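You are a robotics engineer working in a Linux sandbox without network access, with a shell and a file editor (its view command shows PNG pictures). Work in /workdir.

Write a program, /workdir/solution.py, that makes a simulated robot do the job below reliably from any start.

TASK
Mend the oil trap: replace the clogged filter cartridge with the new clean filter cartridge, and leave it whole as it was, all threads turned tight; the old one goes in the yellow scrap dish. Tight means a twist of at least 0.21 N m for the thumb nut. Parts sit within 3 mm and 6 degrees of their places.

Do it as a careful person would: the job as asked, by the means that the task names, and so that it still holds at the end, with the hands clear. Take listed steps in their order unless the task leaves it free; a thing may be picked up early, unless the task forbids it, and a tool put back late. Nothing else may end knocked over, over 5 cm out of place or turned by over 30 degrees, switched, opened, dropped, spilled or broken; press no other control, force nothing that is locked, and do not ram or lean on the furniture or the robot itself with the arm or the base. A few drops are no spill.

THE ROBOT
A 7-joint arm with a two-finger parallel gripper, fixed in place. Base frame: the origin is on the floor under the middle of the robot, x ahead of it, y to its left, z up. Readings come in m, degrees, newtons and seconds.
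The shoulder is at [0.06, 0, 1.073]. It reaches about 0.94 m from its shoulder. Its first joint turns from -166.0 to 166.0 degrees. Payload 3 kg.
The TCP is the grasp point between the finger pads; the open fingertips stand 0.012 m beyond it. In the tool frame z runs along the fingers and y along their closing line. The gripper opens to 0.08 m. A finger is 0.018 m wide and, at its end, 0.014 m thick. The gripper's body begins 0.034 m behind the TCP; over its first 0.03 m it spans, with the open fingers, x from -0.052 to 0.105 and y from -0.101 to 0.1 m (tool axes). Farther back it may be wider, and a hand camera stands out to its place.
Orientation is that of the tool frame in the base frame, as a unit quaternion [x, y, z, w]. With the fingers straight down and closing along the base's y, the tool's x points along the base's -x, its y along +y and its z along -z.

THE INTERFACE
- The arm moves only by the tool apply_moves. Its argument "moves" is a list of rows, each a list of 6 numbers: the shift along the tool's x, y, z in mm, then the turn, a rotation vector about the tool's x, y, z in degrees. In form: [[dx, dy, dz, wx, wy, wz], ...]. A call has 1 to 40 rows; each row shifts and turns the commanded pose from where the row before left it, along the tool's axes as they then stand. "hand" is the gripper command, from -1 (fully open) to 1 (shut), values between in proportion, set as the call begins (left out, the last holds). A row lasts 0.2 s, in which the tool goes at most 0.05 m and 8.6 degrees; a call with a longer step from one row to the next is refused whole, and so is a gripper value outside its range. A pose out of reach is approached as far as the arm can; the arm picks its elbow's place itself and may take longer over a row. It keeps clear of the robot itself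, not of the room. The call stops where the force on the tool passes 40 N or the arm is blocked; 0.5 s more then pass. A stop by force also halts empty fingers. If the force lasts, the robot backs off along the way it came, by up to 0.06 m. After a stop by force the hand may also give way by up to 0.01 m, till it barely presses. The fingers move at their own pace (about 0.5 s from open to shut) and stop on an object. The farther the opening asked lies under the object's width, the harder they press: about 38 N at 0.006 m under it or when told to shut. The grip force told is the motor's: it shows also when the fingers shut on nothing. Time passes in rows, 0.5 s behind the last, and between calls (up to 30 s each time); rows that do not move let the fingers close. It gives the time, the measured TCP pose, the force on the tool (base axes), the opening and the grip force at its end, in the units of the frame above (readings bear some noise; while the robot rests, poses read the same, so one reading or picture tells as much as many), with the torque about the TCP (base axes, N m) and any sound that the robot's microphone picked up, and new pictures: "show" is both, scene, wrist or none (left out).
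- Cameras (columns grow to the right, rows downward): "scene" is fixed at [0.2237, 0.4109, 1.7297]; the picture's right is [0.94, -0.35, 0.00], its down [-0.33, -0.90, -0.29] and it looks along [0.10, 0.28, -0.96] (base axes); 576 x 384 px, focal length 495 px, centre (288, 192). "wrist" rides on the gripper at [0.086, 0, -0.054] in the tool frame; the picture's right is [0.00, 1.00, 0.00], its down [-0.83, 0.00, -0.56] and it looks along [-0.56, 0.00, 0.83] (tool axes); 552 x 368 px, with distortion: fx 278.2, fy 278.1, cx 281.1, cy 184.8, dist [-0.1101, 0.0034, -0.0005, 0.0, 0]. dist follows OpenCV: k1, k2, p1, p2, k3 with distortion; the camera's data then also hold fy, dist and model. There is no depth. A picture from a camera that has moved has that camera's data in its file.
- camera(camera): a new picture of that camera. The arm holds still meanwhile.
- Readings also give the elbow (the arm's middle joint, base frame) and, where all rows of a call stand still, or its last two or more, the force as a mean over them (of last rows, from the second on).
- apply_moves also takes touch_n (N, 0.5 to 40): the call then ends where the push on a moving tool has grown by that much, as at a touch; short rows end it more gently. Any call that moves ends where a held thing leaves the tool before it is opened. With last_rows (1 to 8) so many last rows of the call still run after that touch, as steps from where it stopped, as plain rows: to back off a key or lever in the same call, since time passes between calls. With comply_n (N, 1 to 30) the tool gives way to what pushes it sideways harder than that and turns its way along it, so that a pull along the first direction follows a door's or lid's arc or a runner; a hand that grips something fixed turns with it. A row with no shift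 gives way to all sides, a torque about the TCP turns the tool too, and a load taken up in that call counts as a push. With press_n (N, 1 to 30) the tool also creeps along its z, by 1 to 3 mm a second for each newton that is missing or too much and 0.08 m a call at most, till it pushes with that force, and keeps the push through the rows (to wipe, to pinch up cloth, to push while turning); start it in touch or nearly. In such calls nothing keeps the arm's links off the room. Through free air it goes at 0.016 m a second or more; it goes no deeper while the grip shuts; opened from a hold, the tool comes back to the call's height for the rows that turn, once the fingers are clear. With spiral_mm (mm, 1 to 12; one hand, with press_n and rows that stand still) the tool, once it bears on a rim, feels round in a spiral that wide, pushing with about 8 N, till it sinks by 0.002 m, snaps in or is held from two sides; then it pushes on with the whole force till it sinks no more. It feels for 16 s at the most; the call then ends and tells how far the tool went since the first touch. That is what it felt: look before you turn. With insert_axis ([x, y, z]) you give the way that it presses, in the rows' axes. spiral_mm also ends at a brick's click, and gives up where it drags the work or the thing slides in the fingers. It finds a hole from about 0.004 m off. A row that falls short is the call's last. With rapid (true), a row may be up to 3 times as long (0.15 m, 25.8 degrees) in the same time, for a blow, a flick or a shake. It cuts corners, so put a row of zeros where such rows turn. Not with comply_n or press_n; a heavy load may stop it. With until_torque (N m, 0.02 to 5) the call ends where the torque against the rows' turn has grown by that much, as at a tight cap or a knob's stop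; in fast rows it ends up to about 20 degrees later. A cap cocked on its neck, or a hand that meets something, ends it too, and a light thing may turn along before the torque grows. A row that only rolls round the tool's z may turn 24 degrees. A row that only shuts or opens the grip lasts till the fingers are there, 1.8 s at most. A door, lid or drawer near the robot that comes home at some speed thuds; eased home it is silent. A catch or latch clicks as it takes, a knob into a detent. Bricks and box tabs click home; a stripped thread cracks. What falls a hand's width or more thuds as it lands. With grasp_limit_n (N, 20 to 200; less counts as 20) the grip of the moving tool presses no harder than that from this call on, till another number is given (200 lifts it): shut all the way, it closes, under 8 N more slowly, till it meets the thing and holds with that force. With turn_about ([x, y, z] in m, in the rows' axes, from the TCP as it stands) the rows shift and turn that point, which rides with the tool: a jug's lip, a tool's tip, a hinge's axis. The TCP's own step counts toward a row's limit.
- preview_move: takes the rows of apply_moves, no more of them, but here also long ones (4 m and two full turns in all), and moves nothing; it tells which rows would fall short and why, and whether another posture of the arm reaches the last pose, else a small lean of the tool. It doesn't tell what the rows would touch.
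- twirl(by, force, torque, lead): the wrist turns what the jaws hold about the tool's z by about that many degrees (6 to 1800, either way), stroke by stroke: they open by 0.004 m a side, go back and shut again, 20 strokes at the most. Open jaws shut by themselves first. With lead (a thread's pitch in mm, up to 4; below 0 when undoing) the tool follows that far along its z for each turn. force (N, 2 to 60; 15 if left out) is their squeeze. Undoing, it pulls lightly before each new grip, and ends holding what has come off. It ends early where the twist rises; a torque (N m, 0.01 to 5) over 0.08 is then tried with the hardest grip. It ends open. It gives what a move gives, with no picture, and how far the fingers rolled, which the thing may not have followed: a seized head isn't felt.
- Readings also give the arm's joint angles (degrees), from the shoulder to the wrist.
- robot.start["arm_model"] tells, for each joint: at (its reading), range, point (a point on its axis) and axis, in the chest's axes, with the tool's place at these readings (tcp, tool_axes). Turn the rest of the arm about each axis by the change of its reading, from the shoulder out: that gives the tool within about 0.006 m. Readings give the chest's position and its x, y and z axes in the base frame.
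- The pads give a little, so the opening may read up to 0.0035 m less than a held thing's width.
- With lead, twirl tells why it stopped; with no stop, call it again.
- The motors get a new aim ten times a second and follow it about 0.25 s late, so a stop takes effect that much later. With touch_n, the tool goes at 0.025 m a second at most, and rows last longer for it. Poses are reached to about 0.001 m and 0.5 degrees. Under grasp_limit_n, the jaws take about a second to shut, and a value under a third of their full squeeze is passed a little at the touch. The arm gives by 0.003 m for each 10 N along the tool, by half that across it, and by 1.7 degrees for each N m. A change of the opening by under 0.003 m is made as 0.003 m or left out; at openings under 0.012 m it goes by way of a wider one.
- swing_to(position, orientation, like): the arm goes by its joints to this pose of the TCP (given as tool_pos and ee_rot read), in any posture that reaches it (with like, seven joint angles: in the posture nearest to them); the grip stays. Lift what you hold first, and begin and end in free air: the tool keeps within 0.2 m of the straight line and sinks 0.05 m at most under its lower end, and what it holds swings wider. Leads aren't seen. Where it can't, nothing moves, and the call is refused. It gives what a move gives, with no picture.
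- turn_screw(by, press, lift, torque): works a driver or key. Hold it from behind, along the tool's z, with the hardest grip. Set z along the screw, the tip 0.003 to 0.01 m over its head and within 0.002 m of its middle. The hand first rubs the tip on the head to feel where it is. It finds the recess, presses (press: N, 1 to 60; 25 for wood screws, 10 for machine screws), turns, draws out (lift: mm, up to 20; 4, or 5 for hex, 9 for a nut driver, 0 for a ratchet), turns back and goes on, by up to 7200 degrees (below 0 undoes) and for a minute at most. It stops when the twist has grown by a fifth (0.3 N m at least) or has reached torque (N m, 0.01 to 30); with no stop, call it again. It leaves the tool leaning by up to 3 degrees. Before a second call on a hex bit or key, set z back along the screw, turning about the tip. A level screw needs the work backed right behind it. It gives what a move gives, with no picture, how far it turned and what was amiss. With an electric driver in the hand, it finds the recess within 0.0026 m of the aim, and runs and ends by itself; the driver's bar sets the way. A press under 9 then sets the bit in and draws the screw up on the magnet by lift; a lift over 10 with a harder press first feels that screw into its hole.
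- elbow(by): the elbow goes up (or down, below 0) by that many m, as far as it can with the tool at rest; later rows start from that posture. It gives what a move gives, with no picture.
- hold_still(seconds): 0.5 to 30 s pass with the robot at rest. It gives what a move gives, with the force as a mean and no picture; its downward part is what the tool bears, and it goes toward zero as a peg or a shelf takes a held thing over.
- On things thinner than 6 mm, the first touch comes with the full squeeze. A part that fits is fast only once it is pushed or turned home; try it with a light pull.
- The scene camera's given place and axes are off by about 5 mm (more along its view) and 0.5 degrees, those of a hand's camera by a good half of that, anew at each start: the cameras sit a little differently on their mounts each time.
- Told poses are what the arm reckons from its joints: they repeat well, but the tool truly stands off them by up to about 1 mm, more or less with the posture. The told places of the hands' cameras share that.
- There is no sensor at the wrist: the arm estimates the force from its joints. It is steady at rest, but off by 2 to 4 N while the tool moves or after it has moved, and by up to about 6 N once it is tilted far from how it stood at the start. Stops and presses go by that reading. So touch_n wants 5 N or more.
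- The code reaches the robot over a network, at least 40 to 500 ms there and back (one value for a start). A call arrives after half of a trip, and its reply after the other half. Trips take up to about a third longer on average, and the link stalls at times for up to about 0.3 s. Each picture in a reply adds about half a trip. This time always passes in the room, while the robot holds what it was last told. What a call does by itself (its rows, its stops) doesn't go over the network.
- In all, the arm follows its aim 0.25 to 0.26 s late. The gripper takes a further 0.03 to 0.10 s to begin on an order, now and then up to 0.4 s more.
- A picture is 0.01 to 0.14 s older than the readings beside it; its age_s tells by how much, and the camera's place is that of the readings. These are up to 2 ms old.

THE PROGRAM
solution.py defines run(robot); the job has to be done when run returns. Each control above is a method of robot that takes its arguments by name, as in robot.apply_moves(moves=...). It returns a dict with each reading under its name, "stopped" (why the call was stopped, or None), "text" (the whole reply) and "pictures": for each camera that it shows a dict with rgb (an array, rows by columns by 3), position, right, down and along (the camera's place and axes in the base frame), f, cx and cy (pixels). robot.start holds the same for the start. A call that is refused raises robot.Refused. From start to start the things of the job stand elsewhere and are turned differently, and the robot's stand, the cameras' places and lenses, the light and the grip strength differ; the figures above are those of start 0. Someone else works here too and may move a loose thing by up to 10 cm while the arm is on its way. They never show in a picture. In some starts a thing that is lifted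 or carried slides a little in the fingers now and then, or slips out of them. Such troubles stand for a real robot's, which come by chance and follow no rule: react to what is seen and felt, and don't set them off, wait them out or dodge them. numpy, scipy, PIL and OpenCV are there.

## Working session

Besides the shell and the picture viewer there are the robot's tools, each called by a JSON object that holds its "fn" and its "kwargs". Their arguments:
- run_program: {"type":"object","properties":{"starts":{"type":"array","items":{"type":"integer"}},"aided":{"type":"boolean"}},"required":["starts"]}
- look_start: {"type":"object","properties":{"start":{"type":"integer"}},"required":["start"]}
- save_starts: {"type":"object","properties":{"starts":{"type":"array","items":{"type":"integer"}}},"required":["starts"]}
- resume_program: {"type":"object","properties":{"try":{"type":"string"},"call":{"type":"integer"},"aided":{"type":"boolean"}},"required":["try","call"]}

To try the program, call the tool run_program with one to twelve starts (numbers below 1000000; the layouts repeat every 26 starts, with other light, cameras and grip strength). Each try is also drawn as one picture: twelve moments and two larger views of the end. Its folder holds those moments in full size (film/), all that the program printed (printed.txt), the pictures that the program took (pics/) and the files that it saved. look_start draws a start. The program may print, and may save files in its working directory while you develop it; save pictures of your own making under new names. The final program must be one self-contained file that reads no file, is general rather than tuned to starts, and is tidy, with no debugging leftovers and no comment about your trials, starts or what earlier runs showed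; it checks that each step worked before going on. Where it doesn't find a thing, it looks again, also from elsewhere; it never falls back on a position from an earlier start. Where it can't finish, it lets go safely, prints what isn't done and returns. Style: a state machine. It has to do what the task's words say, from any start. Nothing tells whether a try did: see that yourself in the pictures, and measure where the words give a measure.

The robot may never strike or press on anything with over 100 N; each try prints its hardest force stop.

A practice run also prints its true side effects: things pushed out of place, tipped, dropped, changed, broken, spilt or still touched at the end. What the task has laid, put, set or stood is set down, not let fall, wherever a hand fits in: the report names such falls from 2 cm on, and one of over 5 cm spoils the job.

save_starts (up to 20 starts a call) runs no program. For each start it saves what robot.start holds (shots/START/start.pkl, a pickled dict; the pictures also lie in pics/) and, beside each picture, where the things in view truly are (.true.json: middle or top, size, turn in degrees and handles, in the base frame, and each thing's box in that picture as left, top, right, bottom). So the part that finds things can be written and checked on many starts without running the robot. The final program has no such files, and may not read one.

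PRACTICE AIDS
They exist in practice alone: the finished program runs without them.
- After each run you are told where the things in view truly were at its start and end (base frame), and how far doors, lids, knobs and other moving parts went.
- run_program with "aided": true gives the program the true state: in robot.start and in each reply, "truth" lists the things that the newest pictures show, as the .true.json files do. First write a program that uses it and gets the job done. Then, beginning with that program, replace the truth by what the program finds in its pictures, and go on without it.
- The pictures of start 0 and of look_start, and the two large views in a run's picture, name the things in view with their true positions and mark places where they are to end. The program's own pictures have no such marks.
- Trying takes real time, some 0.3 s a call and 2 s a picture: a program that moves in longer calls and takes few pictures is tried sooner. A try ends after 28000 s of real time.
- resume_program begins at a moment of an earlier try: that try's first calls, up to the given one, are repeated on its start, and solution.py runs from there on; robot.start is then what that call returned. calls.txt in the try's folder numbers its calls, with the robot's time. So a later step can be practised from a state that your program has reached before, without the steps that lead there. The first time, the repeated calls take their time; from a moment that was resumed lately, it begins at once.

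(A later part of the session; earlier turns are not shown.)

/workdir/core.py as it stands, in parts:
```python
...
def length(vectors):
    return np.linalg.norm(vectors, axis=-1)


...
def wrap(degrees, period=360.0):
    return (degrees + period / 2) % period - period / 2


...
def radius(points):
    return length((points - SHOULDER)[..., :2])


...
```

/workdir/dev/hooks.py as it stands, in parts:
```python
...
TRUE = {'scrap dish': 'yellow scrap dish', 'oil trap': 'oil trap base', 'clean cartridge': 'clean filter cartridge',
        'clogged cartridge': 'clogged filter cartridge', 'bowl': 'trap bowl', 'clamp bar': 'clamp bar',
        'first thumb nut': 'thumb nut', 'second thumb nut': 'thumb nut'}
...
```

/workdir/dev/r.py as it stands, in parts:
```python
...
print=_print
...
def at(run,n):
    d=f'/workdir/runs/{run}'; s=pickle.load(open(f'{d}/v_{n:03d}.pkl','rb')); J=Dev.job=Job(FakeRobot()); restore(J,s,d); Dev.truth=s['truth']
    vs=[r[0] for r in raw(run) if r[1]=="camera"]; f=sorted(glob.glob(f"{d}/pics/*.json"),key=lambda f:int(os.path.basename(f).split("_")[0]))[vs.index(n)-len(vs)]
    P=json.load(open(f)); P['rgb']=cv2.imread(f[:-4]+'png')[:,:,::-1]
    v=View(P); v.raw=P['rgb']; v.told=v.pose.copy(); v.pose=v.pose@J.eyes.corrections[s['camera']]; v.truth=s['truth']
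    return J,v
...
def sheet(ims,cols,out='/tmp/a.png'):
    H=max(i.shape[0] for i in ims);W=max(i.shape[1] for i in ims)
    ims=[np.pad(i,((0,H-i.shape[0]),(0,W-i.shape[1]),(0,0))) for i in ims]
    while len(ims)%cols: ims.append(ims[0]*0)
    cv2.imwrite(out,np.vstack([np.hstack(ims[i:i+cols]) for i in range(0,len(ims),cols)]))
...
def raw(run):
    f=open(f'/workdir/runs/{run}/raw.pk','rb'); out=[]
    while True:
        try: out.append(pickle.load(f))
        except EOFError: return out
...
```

{"fn": "run_program", "kwargs": {"starts": [536,537,538,539,540,541,542,543,544,545,546,547], "aided": true}}

```text
start 536: the program ran to its end; ended at 721 s after 381 calls; force stops 0; side effects: none; picture: runs/089_start536/film.png
truly, at the start (base frame, m): oil trap base middle [0.271, 0.58, 0.787], turned 6.0 degrees; clean filter cartridge middle [0.487, 0.657, 0.753], turned -83.0 degrees; trap bowl middle [0.271, 0.58, 0.788], turned 6.0 degrees; clamp bar middle [0.271, 0.58, 0.827], turned 6.0 degrees; thumb nut middle [0.216, 0.574, 0.84], turned 6.0 degrees; thumb nut middle [0.327, 0.586, 0.84], turned 6.0 degrees; clogged filter cartridge middle [0.271, 0.58, 0.78], turned 6.0 degrees; yellow scrap dish top [0.129, 0.736, 0.732], turned -1.0 degrees; parts board middle [0.318, 0.652, 0.727], turned -1.0 degrees
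truly, at the end (base frame, m): oil trap base middle [0.273, 0.581, 0.787], turned 2.0 degrees; clean filter cartridge middle [0.273, 0.581, 0.78], turned -145.0 degrees; trap bowl middle [0.273, 0.581, 0.788], turned -68.0 degrees; clamp bar middle [0.273, 0.581, 0.827], turned 2.0 degrees; thumb nut middle [0.217, 0.579, 0.84], turned -139.0 degrees; thumb nut middle [0.329, 0.582, 0.84], turned -4.0 degrees; clogged filter cartridge middle [0.128, 0.735, 0.757], turned 1.0 degrees; yellow scrap dish top [0.129, 0.736, 0.732], turned -1.0 degrees; parts board middle [0.318, 0.652, 0.727], turned -1.0 degrees; scrap dish middle [0.129, 0.736, 0.74], turned -1.0 degrees
The oil trap is mended, and the clogged cartridge is in the scrap dish.
calls 381 sim 721s real 1042s cpu 47s

start 537: the program ran to its end; ended at 790 s after 426 calls; force stops 0; side effects: none; picture: runs/089_start537/film.png
truly, at the start (base frame, m): oil trap base middle [0.339, 0.714, 0.787], turned 27.0 degrees; clean filter cartridge middle [0.589, 0.585, 0.753], turned 166.0 degrees; trap bowl middle [0.339, 0.714, 0.788], turned 27.0 degrees; clamp bar middle [0.339, 0.714, 0.827], turned 27.0 degrees; thumb nut middle [0.289, 0.688, 0.84], turned 27.0 degrees; thumb nut middle [0.389, 0.739, 0.84], turned 27.0 degrees; clogged filter cartridge middle [0.339, 0.714, 0.78], turned 27.0 degrees; yellow scrap dish top [0.145, 0.722, 0.732], turned 4.0 degrees
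truly, at the end (base frame, m): oil trap base middle [0.338, 0.713, 0.787], turned 27.0 degrees; clean filter cartridge middle [0.338, 0.713, 0.78], turned -118.0 degrees; trap bowl middle [0.339, 0.713, 0.788], turned 58.0 degrees; clamp bar middle [0.339, 0.713, 0.827], turned 27.0 degrees; thumb nut middle [0.289, 0.687, 0.84], turned -113.0 degrees; thumb nut middle [0.388, 0.739, 0.84], turned 127.0 degrees; clogged filter cartridge middle [0.145, 0.723, 0.757], turned 18.0 degrees; yellow scrap dish top [0.145, 0.722, 0.732], turned 4.0 degrees; parts board middle [0.34, 0.656, 0.727], turned 4.0 degrees; scrap dish middle [0.145, 0.722, 0.74], turned 4.0 degrees; oil trap leaflet middle [0.349, 0.977, 0.853], turned 3.0 degrees
The oil trap is mended, and the clogged cartridge is in the scrap dish.
calls 426 sim 790s real 1117s cpu 45s

start 538: the program ran to its end; ended at 902 s after 425 calls; force stops 0; side effects: none; picture: runs/089_start538/film.png
truly, at the start (base frame, m): oil trap base middle [0.241, 0.7, 0.787], turned -29.0 degrees; clean filter cartridge middle [0.485, 0.679, 0.753], turned -95.0 degrees; trap bowl middle [0.241, 0.7, 0.788], turned -29.0 degrees; clamp bar middle [0.241, 0.7, 0.827], turned -29.0 degrees; thumb nut middle [0.192, 0.728, 0.84], turned -29.0 degrees; thumb nut middle [0.29, 0.673, 0.84], turned -29.0 degrees; clogged filter cartridge middle [0.241, 0.7, 0.78], turned -29.0 degrees; yellow scrap dish top [0.069, 0.846, 0.732], turned -2.0 degrees; parts board middle [0.256, 0.759, 0.727], turned -2.0 degrees
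truly, at the end (base frame, m): oil trap base middle [0.24, 0.702, 0.787], turned -31.0 degrees; clean filter cartridge middle [0.24, 0.701, 0.78], turned -88.0 degrees; trap bowl middle [0.241, 0.702, 0.788], turned -40.0 degrees; clamp bar middle [0.24, 0.701, 0.827], turned -31.0 degrees; thumb nut middle [0.192, 0.73, 0.84], turned 171.0 degrees; thumb nut middle [0.289, 0.673, 0.84], turned 27.0 degrees; clogged filter cartridge middle [0.069, 0.817, 0.757], turned -95.0 degrees; yellow scrap dish top [0.07, 0.847, 0.732], turned -2.0 degrees; parts board middle [0.257, 0.76, 0.727], turned -2.0 degrees; scrap dish middle [0.07, 0.847, 0.74], turned -2.0 degrees
The oil trap is mended, and the clogged cartridge is in the scrap dish.
calls 425 sim 901s real 1205s cpu 54s

start 539: the program ran to its end; ended at 100 s after 44 calls; force stops 0; side effects: none; picture: runs/089_start539/film.png
truly, at the start (base frame, m): oil trap base middle [0.354, 0.68, 0.787], turned 37.0 degrees; clean filter cartridge middle [0.538, 0.716, 0.753], turned -4.0 degrees; trap bowl middle [0.354, 0.68, 0.788], turned 37.0 degrees; clamp bar middle [0.354, 0.68, 0.827], turned 37.0 degrees; thumb nut middle [0.309, 0.646, 0.84], turned 37.0 degrees; thumb nut middle [0.398, 0.713, 0.84], turned 37.0 degrees; clogged filter cartridge middle [0.354, 0.68, 0.78], turned 37.0 degrees; yellow scrap dish top [0.163, 0.798, 0.732], turned -4.0 degrees
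truly, at the end (base frame, m): oil trap base middle [0.354, 0.68, 0.787], turned 37.0 degrees; clean filter cartridge middle [0.538, 0.791, 0.753], turned -5.0 degrees; trap bowl middle [0.354, 0.68, 0.788], turned 37.0 degrees; clamp bar middle [0.354, 0.68, 0.827], turned 37.0 degrees; thumb nut middle [0.309, 0.646, 0.84], turned 37.0 degrees; thumb nut middle [0.398, 0.713, 0.84], turned 37.0 degrees; clogged filter cartridge middle [0.354, 0.68, 0.78], turned 37.0 degrees; yellow scrap dish top [0.163, 0.798, 0.732], turned -4.0 degrees; parts board middle [0.346, 0.704, 0.727], turned -4.0 degrees; yellow toner plug middle [0.684, 0.742, 0.726], turned -180.0 degrees; purple toner plug middle [0.727, 0.742, 0.726], turned -180.0 degrees; yellow toner plug middle [0.706, 0.802, 0.726], turned 180.0 degrees; oil trap leaflet middle [0.317, 1.002, 0.853], turned 4.0 degrees; purple toner plug middle [0.748, 0.802, 0.726], turned 180.0 degrees; red toner plug middle [0.769, 0.742, 0.726], turned -180.0 degrees; scrap dish middle [0.163, 0.798, 0.74], turned -4.0 degrees
Trying to stand the clean cartridge within reach: the hand cannot get at the clean cartridge.
Trying to stand the clean cartridge within reach: the hand cannot get at the clean cartridge.
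Trying to stand the clean cartridge within reach: the hand cannot get at the clean cartridge.
Trying to stand the clean cartridge within reach: the hand cannot get at the clean cartridge.
Trying to stand the clean cartridge within reach: the hand cannot get at the clean cartridge.
Trying to stand the clean cartridge within reach: the hand cannot get at the clean cartridge.
Trying to stand the clean cartridge within reach: the hand cannot get at the clean cartridge.
Trying to stand the clean cartridge within reach: the hand cannot get at the clean cartridge.
Not done: stand the clean cartridge within reach; bring the trap within reach; take off the thumb nuts; take off the clamp bar; take off the bowl; put the clogged cartridge in the scrap dish; fit the clean cartridge; gather the fallen parts; fit the bowl; fit the clamp bar; screw on the thumb nuts; tighten the thumb nuts; put the trap back; check the work.
calls 44 sim 100s real 139s cpu 21s

start 540: the program ran to its end; ended at 787 s after 433 calls; force stops 0; side effects: none; picture: runs/089_start540/film.png
truly, at the start (base frame, m): oil trap base middle [0.457, 0.666, 0.787], turned 14.0 degrees; clean filter cartridge middle [0.555, 0.537, 0.753], turned 138.0 degrees; trap bowl middle [0.457, 0.666, 0.788], turned 14.0 degrees; clamp bar middle [0.457, 0.666, 0.827], turned 14.0 degrees; thumb nut middle [0.403, 0.652, 0.84], turned 14.0 degrees; thumb nut middle [0.511, 0.679, 0.84], turned 14.0 degrees; clogged filter cartridge middle [0.457, 0.666, 0.78], turned 14.0 degrees; yellow scrap dish top [0.229, 0.599, 0.732], turned -146.0 degrees; scrap dish middle [0.229, 0.599, 0.74], turned -146.0 degrees; parts board middle [0.31, 0.605, 0.727], turned 0.0 degrees
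truly, at the end (base frame, m): oil trap base middle [0.457, 0.665, 0.787], turned 14.0 degrees; clean filter cartridge middle [0.457, 0.665, 0.78], turned -161.0 degrees; trap bowl middle [0.457, 0.665, 0.788], turned 64.0 degrees; clamp bar middle [0.457, 0.666, 0.827], turned 14.0 degrees; thumb nut middle [0.403, 0.652, 0.84], turned -154.0 degrees; thumb nut middle [0.511, 0.679, 0.84], turned -106.0 degrees; clogged filter cartridge middle [0.227, 0.6, 0.757], turned 39.0 degrees; yellow scrap dish top [0.229, 0.599, 0.732], turned -146.0 degrees; parts board middle [0.31, 0.605, 0.727], turned 0.0 degrees; scrap dish middle [0.229, 0.599, 0.74], turned -146.0 degrees; yellow toner plug middle [0.634, 0.642, 0.726], turned -180.0 degrees; yellow toner plug middle [0.655, 0.702, 0.726], turned -180.0 degrees; purple toner plug middle [0.677, 0.642, 0.726], turned -180.0 degrees; purple toner plug middle [0.698, 0.702, 0.726], turned -180.0 degrees; red toner plug middle [0.719, 0.642, 0.726], turned -180.0 degrees; oil trap leaflet middle [0.233, 0.936, 0.853], turned 17.0 degrees
The oil trap is mended, and the clogged cartridge is in the scrap dish.
calls 433 sim 786s real 1175s cpu 48s

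start 541: the program ran to its end; ended at 878 s after 456 calls; force stops 0; side effects: none; picture: runs/089_start541/film.png
truly, at the start (base frame, m): oil trap base middle [0.403, 0.566, 0.787], turned 14.0 degrees; clean filter cartridge middle [0.279, 0.454, 0.753], turned 54.0 degrees; trap bowl middle [0.403, 0.566, 0.788], turned 14.0 degrees; clamp bar middle [0.403, 0.566, 0.827], turned 14.0 degrees; thumb nut middle [0.349, 0.552, 0.84], turned 14.0 degrees; thumb nut middle [0.457, 0.579, 0.84], turned 14.0 degrees; clogged filter cartridge middle [0.403, 0.566, 0.78], turned 14.0 degrees; yellow scrap dish top [0.145, 0.456, 0.732], turned -16.0 degrees; parts board middle [0.276, 0.502, 0.727], turned 4.0 degrees; yellow toner plug middle [0.584, 0.542, 0.726], turned -180.0 degrees; scrap dish middle [0.145, 0.456, 0.74], turned -16.0 degrees; purple toner plug middle [0.627, 0.542, 0.726], turned -180.0 degrees; yellow toner plug middle [0.606, 0.602, 0.726], turned 180.0 degrees; red toner plug middle [0.669, 0.542, 0.726], turned -180.0 degrees; purple toner plug middle [0.648, 0.602, 0.726], turned 180.0 degrees
truly, at the end (base frame, m): oil trap base middle [0.403, 0.566, 0.787], turned 10.0 degrees; clean filter cartridge middle [0.403, 0.566, 0.78], turned 80.0 degrees; trap bowl middle [0.404, 0.565, 0.788], turned -29.0 degrees; clamp bar middle [0.403, 0.566, 0.827], turned 11.0 degrees; thumb nut middle [0.348, 0.556, 0.84], turned -133.0 degrees; thumb nut middle [0.458, 0.576, 0.84], turned 4.0 degrees; clogged filter cartridge middle [0.146, 0.454, 0.757], turned 35.0 degrees; yellow scrap dish top [0.146, 0.456, 0.732], turned -16.0 degrees; parts board middle [0.277, 0.502, 0.727], turned 4.0 degrees; scrap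 dish middle [0.146, 0.456, 0.74], turned -16.0 degrees; yellow toner plug middle [0.584, 0.542, 0.726], turned -180.0 degrees; yellow toner plug middle [0.606, 0.602, 0.726], turned 180.0 degrees; purple toner plug middle [0.627, 0.542, 0.726], turned -180.0 degrees; purple toner plug middle [0.648, 0.602, 0.726], turned 180.0 degrees; oil trap leaflet middle [0.15, 0.803, 0.853], turned 4.0 degrees; red toner plug middle [0.669, 0.542, 0.726], turned -180.0 degrees
Trying to fit the clean cartridge: the arm did not get where it was sent (stopped in row 6: the held thing left the tool; the commanded pose is now the measured one).
The oil trap is mended, and the clogged cartridge is in the scrap dish.
calls 456 sim 878s real 1261s cpu 79s

start 542: the program ran to its end; ended at 493 s after 204 calls; force stops 0; side effects: trap filter is still touched; picture: runs/089_start542/film.png
truly, at the start (base frame, m): oil trap base middle [0.42, 0.642, 0.787], turned -5.0 degrees; clean filter cartridge middle [0.612, 0.68, 0.753], turned -132.0 degrees; trap bowl middle [0.42, 0.642, 0.788], turned -5.0 degrees; clamp bar middle [0.419, 0.642, 0.827], turned -5.0 degrees; thumb nut middle [0.364, 0.647, 0.84], turned -5.0 degrees; thumb nut middle [0.475, 0.636, 0.84], turned -5.0 degrees; clogged filter cartridge middle [0.42, 0.642, 0.78], turned -5.0 degrees; yellow scrap dish top [0.332, 0.759, 0.732], turned -90.0 degrees
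truly, at the end (base frame, m): oil trap base middle [0.42, 0.642, 0.787], turned -5.0 degrees; clean filter cartridge middle [0.206, 0.439, 0.978], turned 165.0 degrees; trap bowl middle [0.42, 0.642, 0.788], turned -5.0 degrees; clamp bar middle [0.42, 0.642, 0.827], turned -5.0 degrees; thumb nut middle [0.364, 0.647, 0.84], turned -5.0 degrees; thumb nut middle [0.475, 0.637, 0.84], turned -5.0 degrees; clogged filter cartridge middle [0.42, 0.642, 0.78], turned -5.0 degrees; yellow scrap dish top [0.332, 0.759, 0.732], turned -90.0 degrees; purple face towel middle [-0.026, 0.75, 0.743], its own corners [[-0.104, 0.678, 0.728], [0.053, 0.672, 0.739], [0.045, 0.814, 0.753], [-0.082, 0.766, 0.763]], 29% lying open; scrap dish middle [0.332, 0.759, 0.74], turned -90.0 degrees; white towel dish middle [-0.025, 0.75, 0.74], turned 0.0 degrees; parts board middle [0.434, 0.671, 0.727], turned 0.0 degrees
Trying to stand the clean cartridge within reach: the hand cannot get at the clean cartridge.
Trying to stand the clean cartridge within reach: the clean cartridge is not to be found.
Trying to stand the clean cartridge within reach: the clean cartridge is not to be found.
Trying to stand the clean cartridge within reach: the clean cartridge is not to be found.
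Trying to stand the clean cartridge within reach: the clean cartridge is not to be found.
Trying to stand the clean cartridge within reach: the clean cartridge is not to be found.
Trying to stand the clean cartridge within reach: the clean cartridge is not to be found.
Trying to stand the clean cartridge within reach: the clean cartridge is not to be found.
Not done: stand the clean cartridge within reach; bring the trap within reach; take off the thumb nuts; take off the clamp bar; take off the bowl; put the clogged cartridge in the scrap dish; fit the clean cartridge; gather the fallen parts; fit the bowl; fit the clamp bar; screw on the thumb nuts; tighten the thumb nuts; put the trap back; check the work.
calls 204 sim 493s real 706s cpu 152s

start 543: the program ran to its end; ended at 826 s after 411 calls; force stops 0; side effects: none; picture: runs/089_start543/film.png
truly, at the start (base frame, m): oil trap base middle [0.379, 0.703, 0.787], turned -3.0 degrees; clean filter cartridge middle [0.477, 0.559, 0.753], turned -130.0 degrees; trap bowl middle [0.379, 0.703, 0.788], turned -3.0 degrees; clamp bar middle [0.379, 0.703, 0.827], turned -3.0 degrees; thumb nut middle [0.323, 0.706, 0.84], turned -3.0 degrees; thumb nut middle [0.435, 0.7, 0.84], turned -3.0 degrees; clogged filter cartridge middle [0.379, 0.703, 0.78], turned -3.0 degrees; yellow scrap dish top [0.187, 0.7, 0.732], turned -1.0 degrees
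truly, at the end (base frame, m): oil trap base middle [0.379, 0.702, 0.787], turned -5.0 degrees; clean filter cartridge middle [0.379, 0.701, 0.78], turned -89.0 degrees; trap bowl middle [0.38, 0.701, 0.788], turned 34.0 degrees; clamp bar middle [0.38, 0.701, 0.827], turned -5.0 degrees; thumb nut middle [0.323, 0.707, 0.84], turned -171.0 degrees; thumb nut middle [0.435, 0.697, 0.84], turned -96.0 degrees; clogged filter cartridge middle [0.189, 0.701, 0.757], turned 11.0 degrees; yellow scrap dish top [0.187, 0.701, 0.732], turned -1.0 degrees; parts board middle [0.375, 0.617, 0.727], turned -1.0 degrees; scrap dish middle [0.187, 0.701, 0.74], turned -1.0 degrees; oil trap leaflet middle [0.284, 0.924, 0.853], turned -7.0 degrees; yellow toner plug middle [0.684, 0.642, 0.726], turned -180.0 degrees
Trying to fit the clamp bar: the fingers have missed the clamp bar.
The oil trap is mended, and the clogged cartridge is in the scrap dish.
calls 411 sim 826s real 1175s cpu 48s

start 544: the program ran to its end; ended at 769 s after 398 calls; force stops 0; side effects: none; picture: runs/089_start544/film.png
truly, at the start (base frame, m): oil trap base middle [0.243, 0.685, 0.787], turned -20.0 degrees; clean filter cartridge middle [0.44, 0.648, 0.753], turned 71.0 degrees; trap bowl middle [0.243, 0.685, 0.788], turned -20.0 degrees; clamp bar middle [0.243, 0.685, 0.827], turned -20.0 degrees; thumb nut middle [0.19, 0.703, 0.84], turned -20.0 degrees; thumb nut middle [0.295, 0.666, 0.84], turned -20.0 degrees; clogged filter cartridge middle [0.243, 0.685, 0.78], turned -20.0 degrees; yellow scrap dish top [0.047, 0.793, 0.732], turned 0.0 degrees
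truly, at the end (base frame, m): oil trap base middle [0.244, 0.686, 0.787], turned -21.0 degrees; clean filter cartridge middle [0.244, 0.686, 0.78], turned 86.0 degrees; trap bowl middle [0.244, 0.685, 0.788], turned -20.0 degrees; clamp bar middle [0.244, 0.686, 0.827], turned -21.0 degrees; thumb nut middle [0.192, 0.705, 0.84], turned 176.0 degrees; thumb nut middle [0.296, 0.666, 0.84], turned -96.0 degrees; clogged filter cartridge middle [0.048, 0.794, 0.757], turned -3.0 degrees; yellow scrap dish top [0.047, 0.793, 0.732], turned 0.0 degrees; parts board middle [0.237, 0.712, 0.727], turned 0.0 degrees; scrap dish middle [0.047, 0.793, 0.74], turned 0.0 degrees
The oil trap is mended, and the clogged cartridge is in the scrap dish.
calls 398 sim 769s real 1109s cpu 47s

start 545: the program ran to its end; ended at 765 s after 411 calls; force stops 0; side effects: none; picture: runs/089_start545/film.png
truly, at the start (base frame, m): oil trap base middle [0.261, 0.606, 0.787], turned 34.0 degrees; clean filter cartridge middle [0.488, 0.582, 0.753], turned -1.0 degrees; trap bowl middle [0.261, 0.606, 0.788], turned 34.0 degrees; clamp bar middle [0.261, 0.606, 0.827], turned 34.0 degrees; thumb nut middle [0.214, 0.575, 0.84], turned 34.0 degrees; thumb nut middle [0.308, 0.637, 0.84], turned 34.0 degrees; clogged filter cartridge middle [0.261, 0.606, 0.78], turned 34.0 degrees; yellow scrap dish top [0.061, 0.729, 0.732], turned 1.0 degrees; scrap dish middle [0.061, 0.729, 0.74], turned 1.0 degrees; parts board middle [0.252, 0.651, 0.727], turned 1.0 degrees
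truly, at the end (base frame, m): oil trap base middle [0.262, 0.606, 0.787], turned 34.0 degrees; clean filter cartridge middle [0.262, 0.606, 0.78], turned 75.0 degrees; trap bowl middle [0.263, 0.607, 0.788], turned 103.0 degrees; clamp bar middle [0.262, 0.606, 0.827], turned 33.0 degrees; thumb nut middle [0.216, 0.575, 0.84], turned -42.0 degrees; thumb nut middle [0.309, 0.637, 0.841], turned -56.0 degrees; clogged filter cartridge middle [0.063, 0.73, 0.757], turned 53.0 degrees; yellow scrap dish top [0.061, 0.729, 0.732], turned 1.0 degrees; parts board middle [0.252, 0.651, 0.727], turned 1.0 degrees; scrap dish middle [0.061, 0.729, 0.74], turned 1.0 degrees
The oil trap is mended, and the clogged cartridge is in the scrap dish.
calls 411 sim 765s real 1115s cpu 52s

start 546: the program ran to its end; ended at 827 s after 432 calls; force stops 0; side effects: none; picture: runs/089_start546/film.png
truly, at the start (base frame, m): oil trap base middle [0.325, 0.672, 0.787], turned 18.0 degrees; clean filter cartridge middle [0.593, 0.615, 0.739], turned 86.0 degrees; trap bowl middle [0.325, 0.672, 0.788], turned 18.0 degrees; clamp bar middle [0.325, 0.672, 0.827], turned 18.0 degrees; thumb nut middle [0.272, 0.654, 0.84], turned 18.0 degrees; thumb nut middle [0.379, 0.69, 0.84], turned 18.0 degrees; clogged filter cartridge middle [0.325, 0.672, 0.78], turned 18.0 degrees; yellow scrap dish top [0.12, 0.785, 0.732], turned 0.0 degrees
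truly, at the end (base frame, m): oil trap base middle [0.327, 0.671, 0.787], turned 13.0 degrees; clean filter cartridge middle [0.327, 0.671, 0.78], turned -180.0 degrees; trap bowl middle [0.328, 0.671, 0.788], turned 63.0 degrees; clamp bar middle [0.327, 0.671, 0.827], turned 13.0 degrees; thumb nut middle [0.272, 0.658, 0.84], turned -146.0 degrees; thumb nut middle [0.381, 0.684, 0.84], turned -106.0 degrees; clogged filter cartridge middle [0.121, 0.785, 0.757], turned 36.0 degrees; yellow scrap dish top [0.12, 0.785, 0.732], turned 0.0 degrees; parts board middle [0.31, 0.705, 0.727], turned 0.0 degrees; scrap dish middle [0.12, 0.785, 0.74], turned 0.0 degrees
The oil trap is mended, and the clogged cartridge is in the scrap dish.
calls 432 sim 826s real 1170s cpu 58s

start 547: the program ran to its end; ended at 812 s after 435 calls; force stops 0; side effects: none; picture: runs/089_start547/film.png
truly, at the start (base frame, m): oil trap base middle [0.685, 0.271, 0.787], turned -97.0 degrees; clean filter cartridge middle [0.577, 0.132, 0.753], turned 123.0 degrees; trap bowl middle [0.685, 0.271, 0.788], turned -97.0 degrees; clamp bar middle [0.685, 0.271, 0.827], turned -97.0 degrees; thumb nut middle [0.692, 0.326, 0.84], turned -97.0 degrees; thumb nut middle [0.678, 0.215, 0.84], turned -97.0 degrees; clogged filter cartridge middle [0.685, 0.271, 0.78], turned -97.0 degrees; yellow scrap dish top [0.683, 0.445, 0.732], turned -88.0 degrees
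truly, at the end (base frame, m): oil trap base middle [0.685, 0.27, 0.787], turned -97.0 degrees; clean filter cartridge middle [0.685, 0.27, 0.78], turned -175.0 degrees; trap bowl middle [0.685, 0.27, 0.788], turned -55.0 degrees; clamp bar middle [0.685, 0.27, 0.827], turned -97.0 degrees; thumb nut middle [0.692, 0.325, 0.84], turned 54.0 degrees; thumb nut middle [0.678, 0.214, 0.84], turned 144.0 degrees; clogged filter cartridge middle [0.685, 0.446, 0.757], turned -87.0 degrees; yellow scrap dish top [0.684, 0.446, 0.732], turned -88.0 degrees; parts board middle [0.609, 0.253, 0.727], turned -88.0 degrees; scrap dish middle [0.684, 0.446, 0.74], turned -88.0 degrees; oil trap leaflet middle [0.921, 0.212, 0.853], turned -87.0 degrees; yellow toner plug middle [0.642, -0.084, 0.726], turned 90.0 degrees
The oil trap is mended, and the clogged cartridge is in the scrap dish.
calls 435 sim 811s real 1159s cpu 57s
```

```bash
cd /workdir; W=170 dev/lg 089_start539 11 24 all; echo; W=190 dev/lg 089_start542 11 48 all
```

```text
[11 30] spot oil trap 0.99 [0.99, 0.99] err [ 0.2 0.5 -2.6] dyaw -0.1
[12 35] . apply 15 [ 1.4 -1.5 0.5 0.1 -0.1 -114.9] {} -> [354.4 680.2 901. ] F [0.2, -1.2, 1.1] w 0.0801
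[13 35] spot oil trap 0.99 [0.98, 0.99] err [-2.8 1.3 -2.3] dyaw -0.0
[13 35] calibrate True [1.81, 1.81, -1.22, 0.08, -0.04, -0.04] err [-1.4 -0. -0.5] dyaw -0.0
[13 35] ===== READY_CARTRIDGE
[14 44] . apply 24 [ 85.8 -32.1 10.5 -0.1 0.2 185.2] {} -> [501.1 662.2 890.9] F [-0.1, -2.0, -0.8] w 0.0801
[15 44] spot clean cartridge 1.33 [1.33] err [-1.6 0.8 0. ]
[16 46] . apply 1 [0. 0. 0. 0. 0. 0.] {'hand': -0.3, gl: 200} -> [501.3 662.4 891.3] F [0.2, -2.2, 0.0] w 0.052
[17 48] . apply 7 [-59.2 -11.1 21. -6.5 -30. -24.1] {} -> [536.5 717.6 884. ] F [0.0, -2.1, -0.6] w 0.052
[18 48] spot clean cartridge 1.42 [1.42] err [-1.4 1.2 -0. ]
[19 50] . apply 1 [-0. -0.2 0. 0. -0. 0.1] {} -> [536.9 717.3 883.4] F [-0.1, -1.0, 0.0] w 0.052
[20 56] !! TRUE clean cartridge at rest [ 1.4 73.8 0. 0. ] [0.538, 0.791, 0.753] 0 -5.0
[20 56] . apply 24 [57.2 0.1 99.1 0. -0.1 0.1] {'touch_n': 11} -> [536.5 717. 769.3] F [0.6, -1.9, 0.0] w 0.052
[21 56] PRINT Trying to stand the clean cartridge within reach: the hand cannot get at the clean cartridge.
[21 56] ===== RECOVER
[22 67] !! TRUE clean cartridge at rest [ 0.8 -11.2 0. 0. ] [0.538, 0.791, 0.753] 0 -5.0
[22 67] . apply 24 [-56.5 -0. -98.5 0. 0. -0. ] {'touch_n': 22} -> [536.5 716.7 883.6] F [0.6, -1.3, -0.5] w 0.052
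[22 67] ===== READY_CARTRIDGE
[23 70] . apply 7 [ 54. 57.2 -22.5 5.7 29.8 21.3] {} -> [464. 678.2 890.7] F [1.6, -0.8, -0.2] w 0.052
[24 70] spot clean cartridge 1.20 [0.28, 0.48, 1.2, 0.24, 1.2] err [-1.1 0.4 -0. ]
[24 70] PRINT Trying to stand the clean cartridge within reach: the hand cannot get at the clean cartridge.
[24 70] ===== RECOVER

[11 28] . apply 15 [ 1.7 4.3 0.6 0. -0.1 -114.7] {} -> [418.5 638.6 899.5] F [-1.7, -0.8, -0.1] w 0.0802
[12 28] spot oil trap 0.91 [0.22, 0.91] err [ 2.2 0. -2.6] dyaw -0.3
[12 28] calibrate True [-2.03, 2.57, -0.59, -0.12, -0.08, 0.16] err [-0.8 -0.5 -0.5] dyaw -0.4
[12 28] ===== READY_CARTRIDGE
[13 35] . apply 24 [ 81.2 -36.8 9.8 -0.1 -0.1 184.8] {} -> [559.9 617.8 889.7] F [0.3, -0.3, -0.6] w 0.0802
[14 35] spot clean cartridge 1.33 [1.33] err [ 0.6 0.1 -0. ]
[15 36] . apply 1 [0. 0. 0. 0. 0. 0.] {'hand': -0.3, gl: 200} -> [560.3 617.6 889.8] F [0.5, -0.6, -0.1] w 0.0521
[16 39] . apply 9 [-76.1 -16.7 16.4 -8.3 -40. -23.2] {} -> [613. 679.4 897.6] F [-0.7, -0.5, -1.3] w 0.0521
[17 39] spot clean cartridge 1.53 [1.53] err [-0.6 -0.2 -0. ]
[18 40] . apply 1 [ 0.2 1.4 -0.2 0. 0. -0. ] {} -> [611.8 680. 897.6] F [-0.3, -0.6, -0.8] w 0.0521
[19 46] !! TRUE clean cartridge at rest [-66.4 1.2 0. 0. ] [0.545, 0.681, 0.753] 0 -133.0
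[19 46] . apply 27 [82.8 0.1 98.3 0. 0.1 -0.1] {'touch_n': 11} -> [611.6 678.8 769.8] F [0.7, -1.4, 2.5] w 0.0517
[20 46] PRINT Trying to stand the clean cartridge within reach: the hand cannot get at the clean cartridge.
[20 46] ===== RECOVER
[21 55] . apply 27 [-82. 0.9 -97.6 -0. 0. 0. ] {'touch_n': 22} -> [611.3 679.3 897.3] F [-1.5, -0.7, -1.5] w 0.0521
[21 55] ===== READY_CARTRIDGE
[22 57] . apply 8 [ 58. 70.1 -14.5 7.4 40. 19.5] {} -> [522.8 652. 888.5] F [-0.4, 0.0, -1.0] w 0.0521
[23 58] . apply 1 [ 0.6 -0.2 -1.5 -0.3 -0.2 0.1] {} -> [522. 650.9 891.1] F [-1.2, -0.9, -1.3] w 0.0521
[24 58] spot clean cartridge 1.25 [0.0, 0.21, 0.98, 1.25] err [ 0.6 0.6 -0. ]
[25 63] . apply 1 [0. 0. 0. 0. 0. 0.] {'hand': -1, gl: 200} -> [522.2 651. 891.6] F [-0.9, -1.1, -0.9] w 0.0802
[26 66] . apply 16 [ 2.5 7.2 -7.1 -28.6 -39.9 -78.1] {} -> [515.1 645.2 897.9] F [-1.8, 0.0, -1.1] w 0.0802
[27 66] spot clean cartridge 1.48 [1.48] err [ 0.1 -0.3 -0. ]
[28 68] . apply 1 [ 0.1 1.1 -0.1 -0.1 0. -0. ] {} -> [514.6 644.2 898.2] F [-2.1, -0.3, -1.2] w 0.0802
[29 72] . apply 21 [62.2 0.1 74.3 -0.1 0. -0. ] {'touch_n': 11} -> [513.4 644.5 801.3] F [-1.8, -1.8, 0.9] w 0.0802
[30 75] . apply 8 [ 8.8 -0.2 9.8 -0.1 0. -0. ] {'touch_n': 7} -> [514.6 644.3 791.1] F [-3.4, -1.9, 5.4] w 0.0798
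[31 80] . apply 23 [-68.5 -1. -81.4 0. 0. -0. ] {'touch_n': 22} -> [513.9 644.2 894.8] F [-2.1, -0.1, -0.5] w 0.0802
[32 80] spot clean cartridge 1.43 [1.43] err [-0.1 -0.4 -0. ]
[33 84] . apply 1 [0. 0. 0. 0. 0. 0.] {'hand': -1, gl: 200} -> [513.9 644.2 894.7] F [-2.1, -0.2, -0.5] w 0.0802
[34 85] . apply 1 [-0.8 0.1 -0.7 -0.3 0.1 0.1] {} -> [514.1 644.4 895.6] F [-2.7, -1.2, -0.2] w 0.0802
[35 86] . apply 1 [-1. 0.1 -1.2 0.5 -0.2 0. ] {} -> [514.1 644.2 896.9] F [-2.0, -1.4, -0.5] w 0.0802
[36 86] spot clean cartridge 1.46 [1.46] err [ 0.1 -0.1 -0. ]
[37 87] . apply 1 [-0. -0.3 0. -0.1 0. -0. ] {} -> [514.3 644.3 896.9] F [-1.9, -0.9, -0.9] w 0.0802
[38 92] . apply 21 [61.7 -0.1 73.6 -0.1 0. -0. ] {'touch_n': 11} -> [513.6 645. 800.7] F [-0.7, -1.2, 0.5] w 0.0802
[39 94] . apply 8 [ 8.6 -0. 9.6 -0.1 0. -0. ] {'touch_n': 7} -> [514.5 644.9 790.5] F [-3.2, -2.1, 5.1] w 0.0798
[40 99] !! TRUE clean cartridge at rest [ -0.1 0.1 103. 0. ] [0.544, 0.681, 0.856] 0 -133.0
[40 99] . apply 23 [-68.9 -1. -81.8 0. 0. -0. ] {'touch_n': 22} -> [513.9 644.4 894. ] F [-2.1, -0.5, -2.6] w 0.0802
[41 99] spot clean cartridge 0.00 [0.0, 0.28, 0.13] err [ 0.1 -0.1 -103. ]
[42 104] !! TRUE clean cartridge at rest [ -26.1 -119.9 226. 40. ] [0.518, 0.561, 0.979] 40 142.0
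[42 104] . apply 16 [ -12.5 25.4 -112.9 28.3 40.3 78.2] {} -> [ 492.5 607.7 1008.6] F [-0.9, -0.2, -0.5] w 0.0802
[43 105] . apply 1 [ 0.5 0.3 -1.4 -0. -0.4 0.2] {} -> [ 492.8 607.7 1010.4] F [-0.9, -0.9, -1.5] w 0.0802
[44 105] spot clean cartridge 0.00 [0.0, 0.06, 0.27] err [ 27.1 119.9 -227. ] tilt 0.0/40
[45 110] !! TRUE clean cartridge at rest [ 60.9 -53.9 227. 40. ] [0.605, 0.627, 0.98] 40 -108.0
[45 110] . apply 14 [ 34.3 -59.8 0.1 0.1 0.2 -110.2] {} -> [ 570.2 587.9 1009.8] F [0.1, -1.3, -0.4] w 0.0802
[46 110] spot clean cartridge 0.00 [0.11, 0.46, 0.21] err [ -61.9 53.9 -227. ] tilt 0.0/40
[47 118] !! TRUE clean cartridge at rest [-143.1 -30.9 227. 40. ] [0.401, 0.65, 0.98] 40 62.0
[47 118] . apply 24 [-32.9 90. -0.1 0. 0. 190.1] {} -> [ 442.1 681.9 1010.4] F [1.3, -1.3, -0.1] w 0.0802
[48 118] spot clean cartridge 0.00 [0.02, 0.06, 0.52] err [ 143.1 30.9 -227. ] tilt 0.0/40
```

```bash
cd /workdir && python3 dev/twirls2.py 089 089 22 | grep 545; W=150 dev/lg 089_start545 20 420 | grep "gauge\|=====" | tail -22
```

```text
089/545 363 G42 0.3 25 dt 14.3 n-77 t0 [0.833, 0.848] 0.84 ['fingers rolled: 64.0', 'strokes: 3', 'stopped: the twist at ']
089/545 376 G42 0.3 25 dt 18.4 n-121 t0 [0.833, 0.848] 0.841 ['fingers rolled: 101.0', 'strokes: 3', 'stopped: the twist at ']
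089/545 389 G42 0.5 25 dt 10.8 n1 t-1 [0.833, 0.848] 0.84 ['fingers rolled: 180.0', 'strokes: 2']
089/545 402 G42 0.5 25 dt 11.6 n-12 t0 [0.833, 0.848] 0.841 ['fingers rolled: 180.0', 'strokes: 2']
[192 368] ===== GATHER
[192 368] ===== FIT_BOWL
[208 395] ===== FIT_BAR
[225 424] ===== FIT_NUTS
[252 463] gauge second nut height 7.16 err [ 0.5 0.1 -0.2] yaw -86.0
[258 472] gauge second nut height 6.59 err [-0.6 -0.4 0.2] yaw 33.0
[264 481] gauge second nut height 5.81 err [-1.1 -0.3 0.4] yaw 153.0
[270 490] gauge second nut height 4.79 err [-0.5 -0.5 0.4] yaw -87.0
[280 511] gauge second nut height 2.18 err [-0.3 -0.9 -0.2] yaw -88.0
[313 564] gauge first nut height 7.38 err [-0. -0.7 -0.3] yaw 33.0
[319 573] gauge first nut height 6.96 err [-0.4 -0.8 0.3] yaw 157.0
[325 582] gauge first nut height 5.88 err [0. 0.1 0.2] yaw -84.0
[331 591] gauge first nut height 5.22 err [-0.4 -0.3 0.6] yaw 35.0
[341 612] gauge first nut height 2.86 err [-0.3 0.1 0.2] yaw 36.0
[351 633] gauge first nut height 0.05 err [-0.1 -0.2 0.4] yaw 36.0
[352 634] ===== TIGHTEN
[362 651] gauge first nut height 0.58 err [-0.7 -0.3 0.9] yaw 36.0
[375 683] gauge second nut height 0.48 err [-0.3 -0.6 0.1] yaw 77.0
[388 718] gauge first nut height 0.16 err [ 0.1 -0.5 0.5] yaw -41.0
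[401 745] gauge second nut height 0.15 err [-0. 0.2 -0.2] yaw -44.0
[404 760] ===== PUT_TRAP_BACK
[404 760] ===== INSPECT
```

```bash
cd /workdir && cat > dev/mover.py <<'E'
"jumps of resting things (the other worker)"
import sys; sys.path.insert(0,"/workdir/dev")
from r import *
seen=set(); N=0
for d in sorted(glob.glob('/workdir/runs/*')):
    run=os.path.basename(d); s=int(run.split('start')[1])
    if not os.path.exists(d+'/raw.pk') or s in seen: continue
    try: R=raw(run)
    except Exception: continue
    raw.cache_clear()
    if R[0][0]!=1 or not any(o.get('truth') for *_,o in R): continue
    if len(R)<300 and run[:3]!='089': continue
    seen.add(s); N+=1; last={}
    for n,name,kw,o in R:
        for t in o.get('truth',[]):
            if t['name'] not in TRUE.values() or t['name']=='thumb nut': continue
            c=np.array(t.get('centre',t.get('top'))); p=last.get(t['name']); last[t['name']]=(c,t.get('tilt'),o.get('grip_force',0),t['yaw'])
            if p is not None and length(c-p[0])>0.025 and abs(c[2]-p[0][2])<0.0095 and c[2]<0.765 and abs(o.get('grip_force',0))<3 and abs(p[2])<3 and abs(wrap(t['yaw']-p[3]))<30 and p[1]==t.get('tilt'):
                print(run,s%26,n,t['name'][:9],((c-p[0])*1e3).round(),'r %.3f -> %.3f'%(radius(p[0]),radius(c)))
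print(N)
E
python3 dev/mover.py; cat > /tmp/v.py <<'E'
import sys; sys.path.insert(0,"/workdir/dev")
from r import *
sheet([at('089_start542',n)[1].raw[:,:,::-1] for n in (24,32,41,44)]+[at('089_start539',n)[1].raw[:,:,::-1] for n in (21,24)],2)
E
python3 /tmp/v.py
```

```text
023_start4 4 14 clean fil [-68.  46.   0.] r 0.837 -> 0.839
024_start0 0 211 trap bowl [ 41. -10.   0.] r 0.608 -> 0.603
024_start15 15 167 clean fil [ 58. -47.   0.] r 0.587 -> 0.570
033_start27 1 181 trap bowl [  1. -57.   0.] r 0.665 -> 0.660
033_start31 5 177 clean fil [62. 43.  0.] r 0.735 -> 0.809
033_start47 21 180 trap bowl [ 35. -80.   0.] r 0.608 -> 0.545
048_start302 16 190 clamp bar [ 18. -62.   0.] r 0.758 -> 0.711
048_start305 19 198 trap bowl [30. -1.  0.] r 0.698 -> 0.713
049_start321 9 246 clamp bar [-54.   6.   0.] r 0.519 -> 0.501
049_start322 10 257 clamp bar [  8. -30.   0.] r 0.702 -> 0.671
063_start365 1 175 clean fil [-26.  82.   0.] r 0.534 -> 0.536
063_start366 2 200 trap bowl [21. 23.  0.] r 0.608 -> 0.635
070_start24 24 195 clean fil [-12.  76.   0.] r 0.749 -> 0.810
070_start388 24 172 clean fil [-27.  88.   0.] r 0.751 -> 0.816
089_start539 19 20 clean fil [ 0. 75.  0.] r 0.861 -> 0.924
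089_start542 22 19 clean fil [-67.   1.   0.] r 0.876 -> 0.836
089_start543 23 203 clamp bar [86. 48.  0.] r 0.520 -> 0.595
126
```

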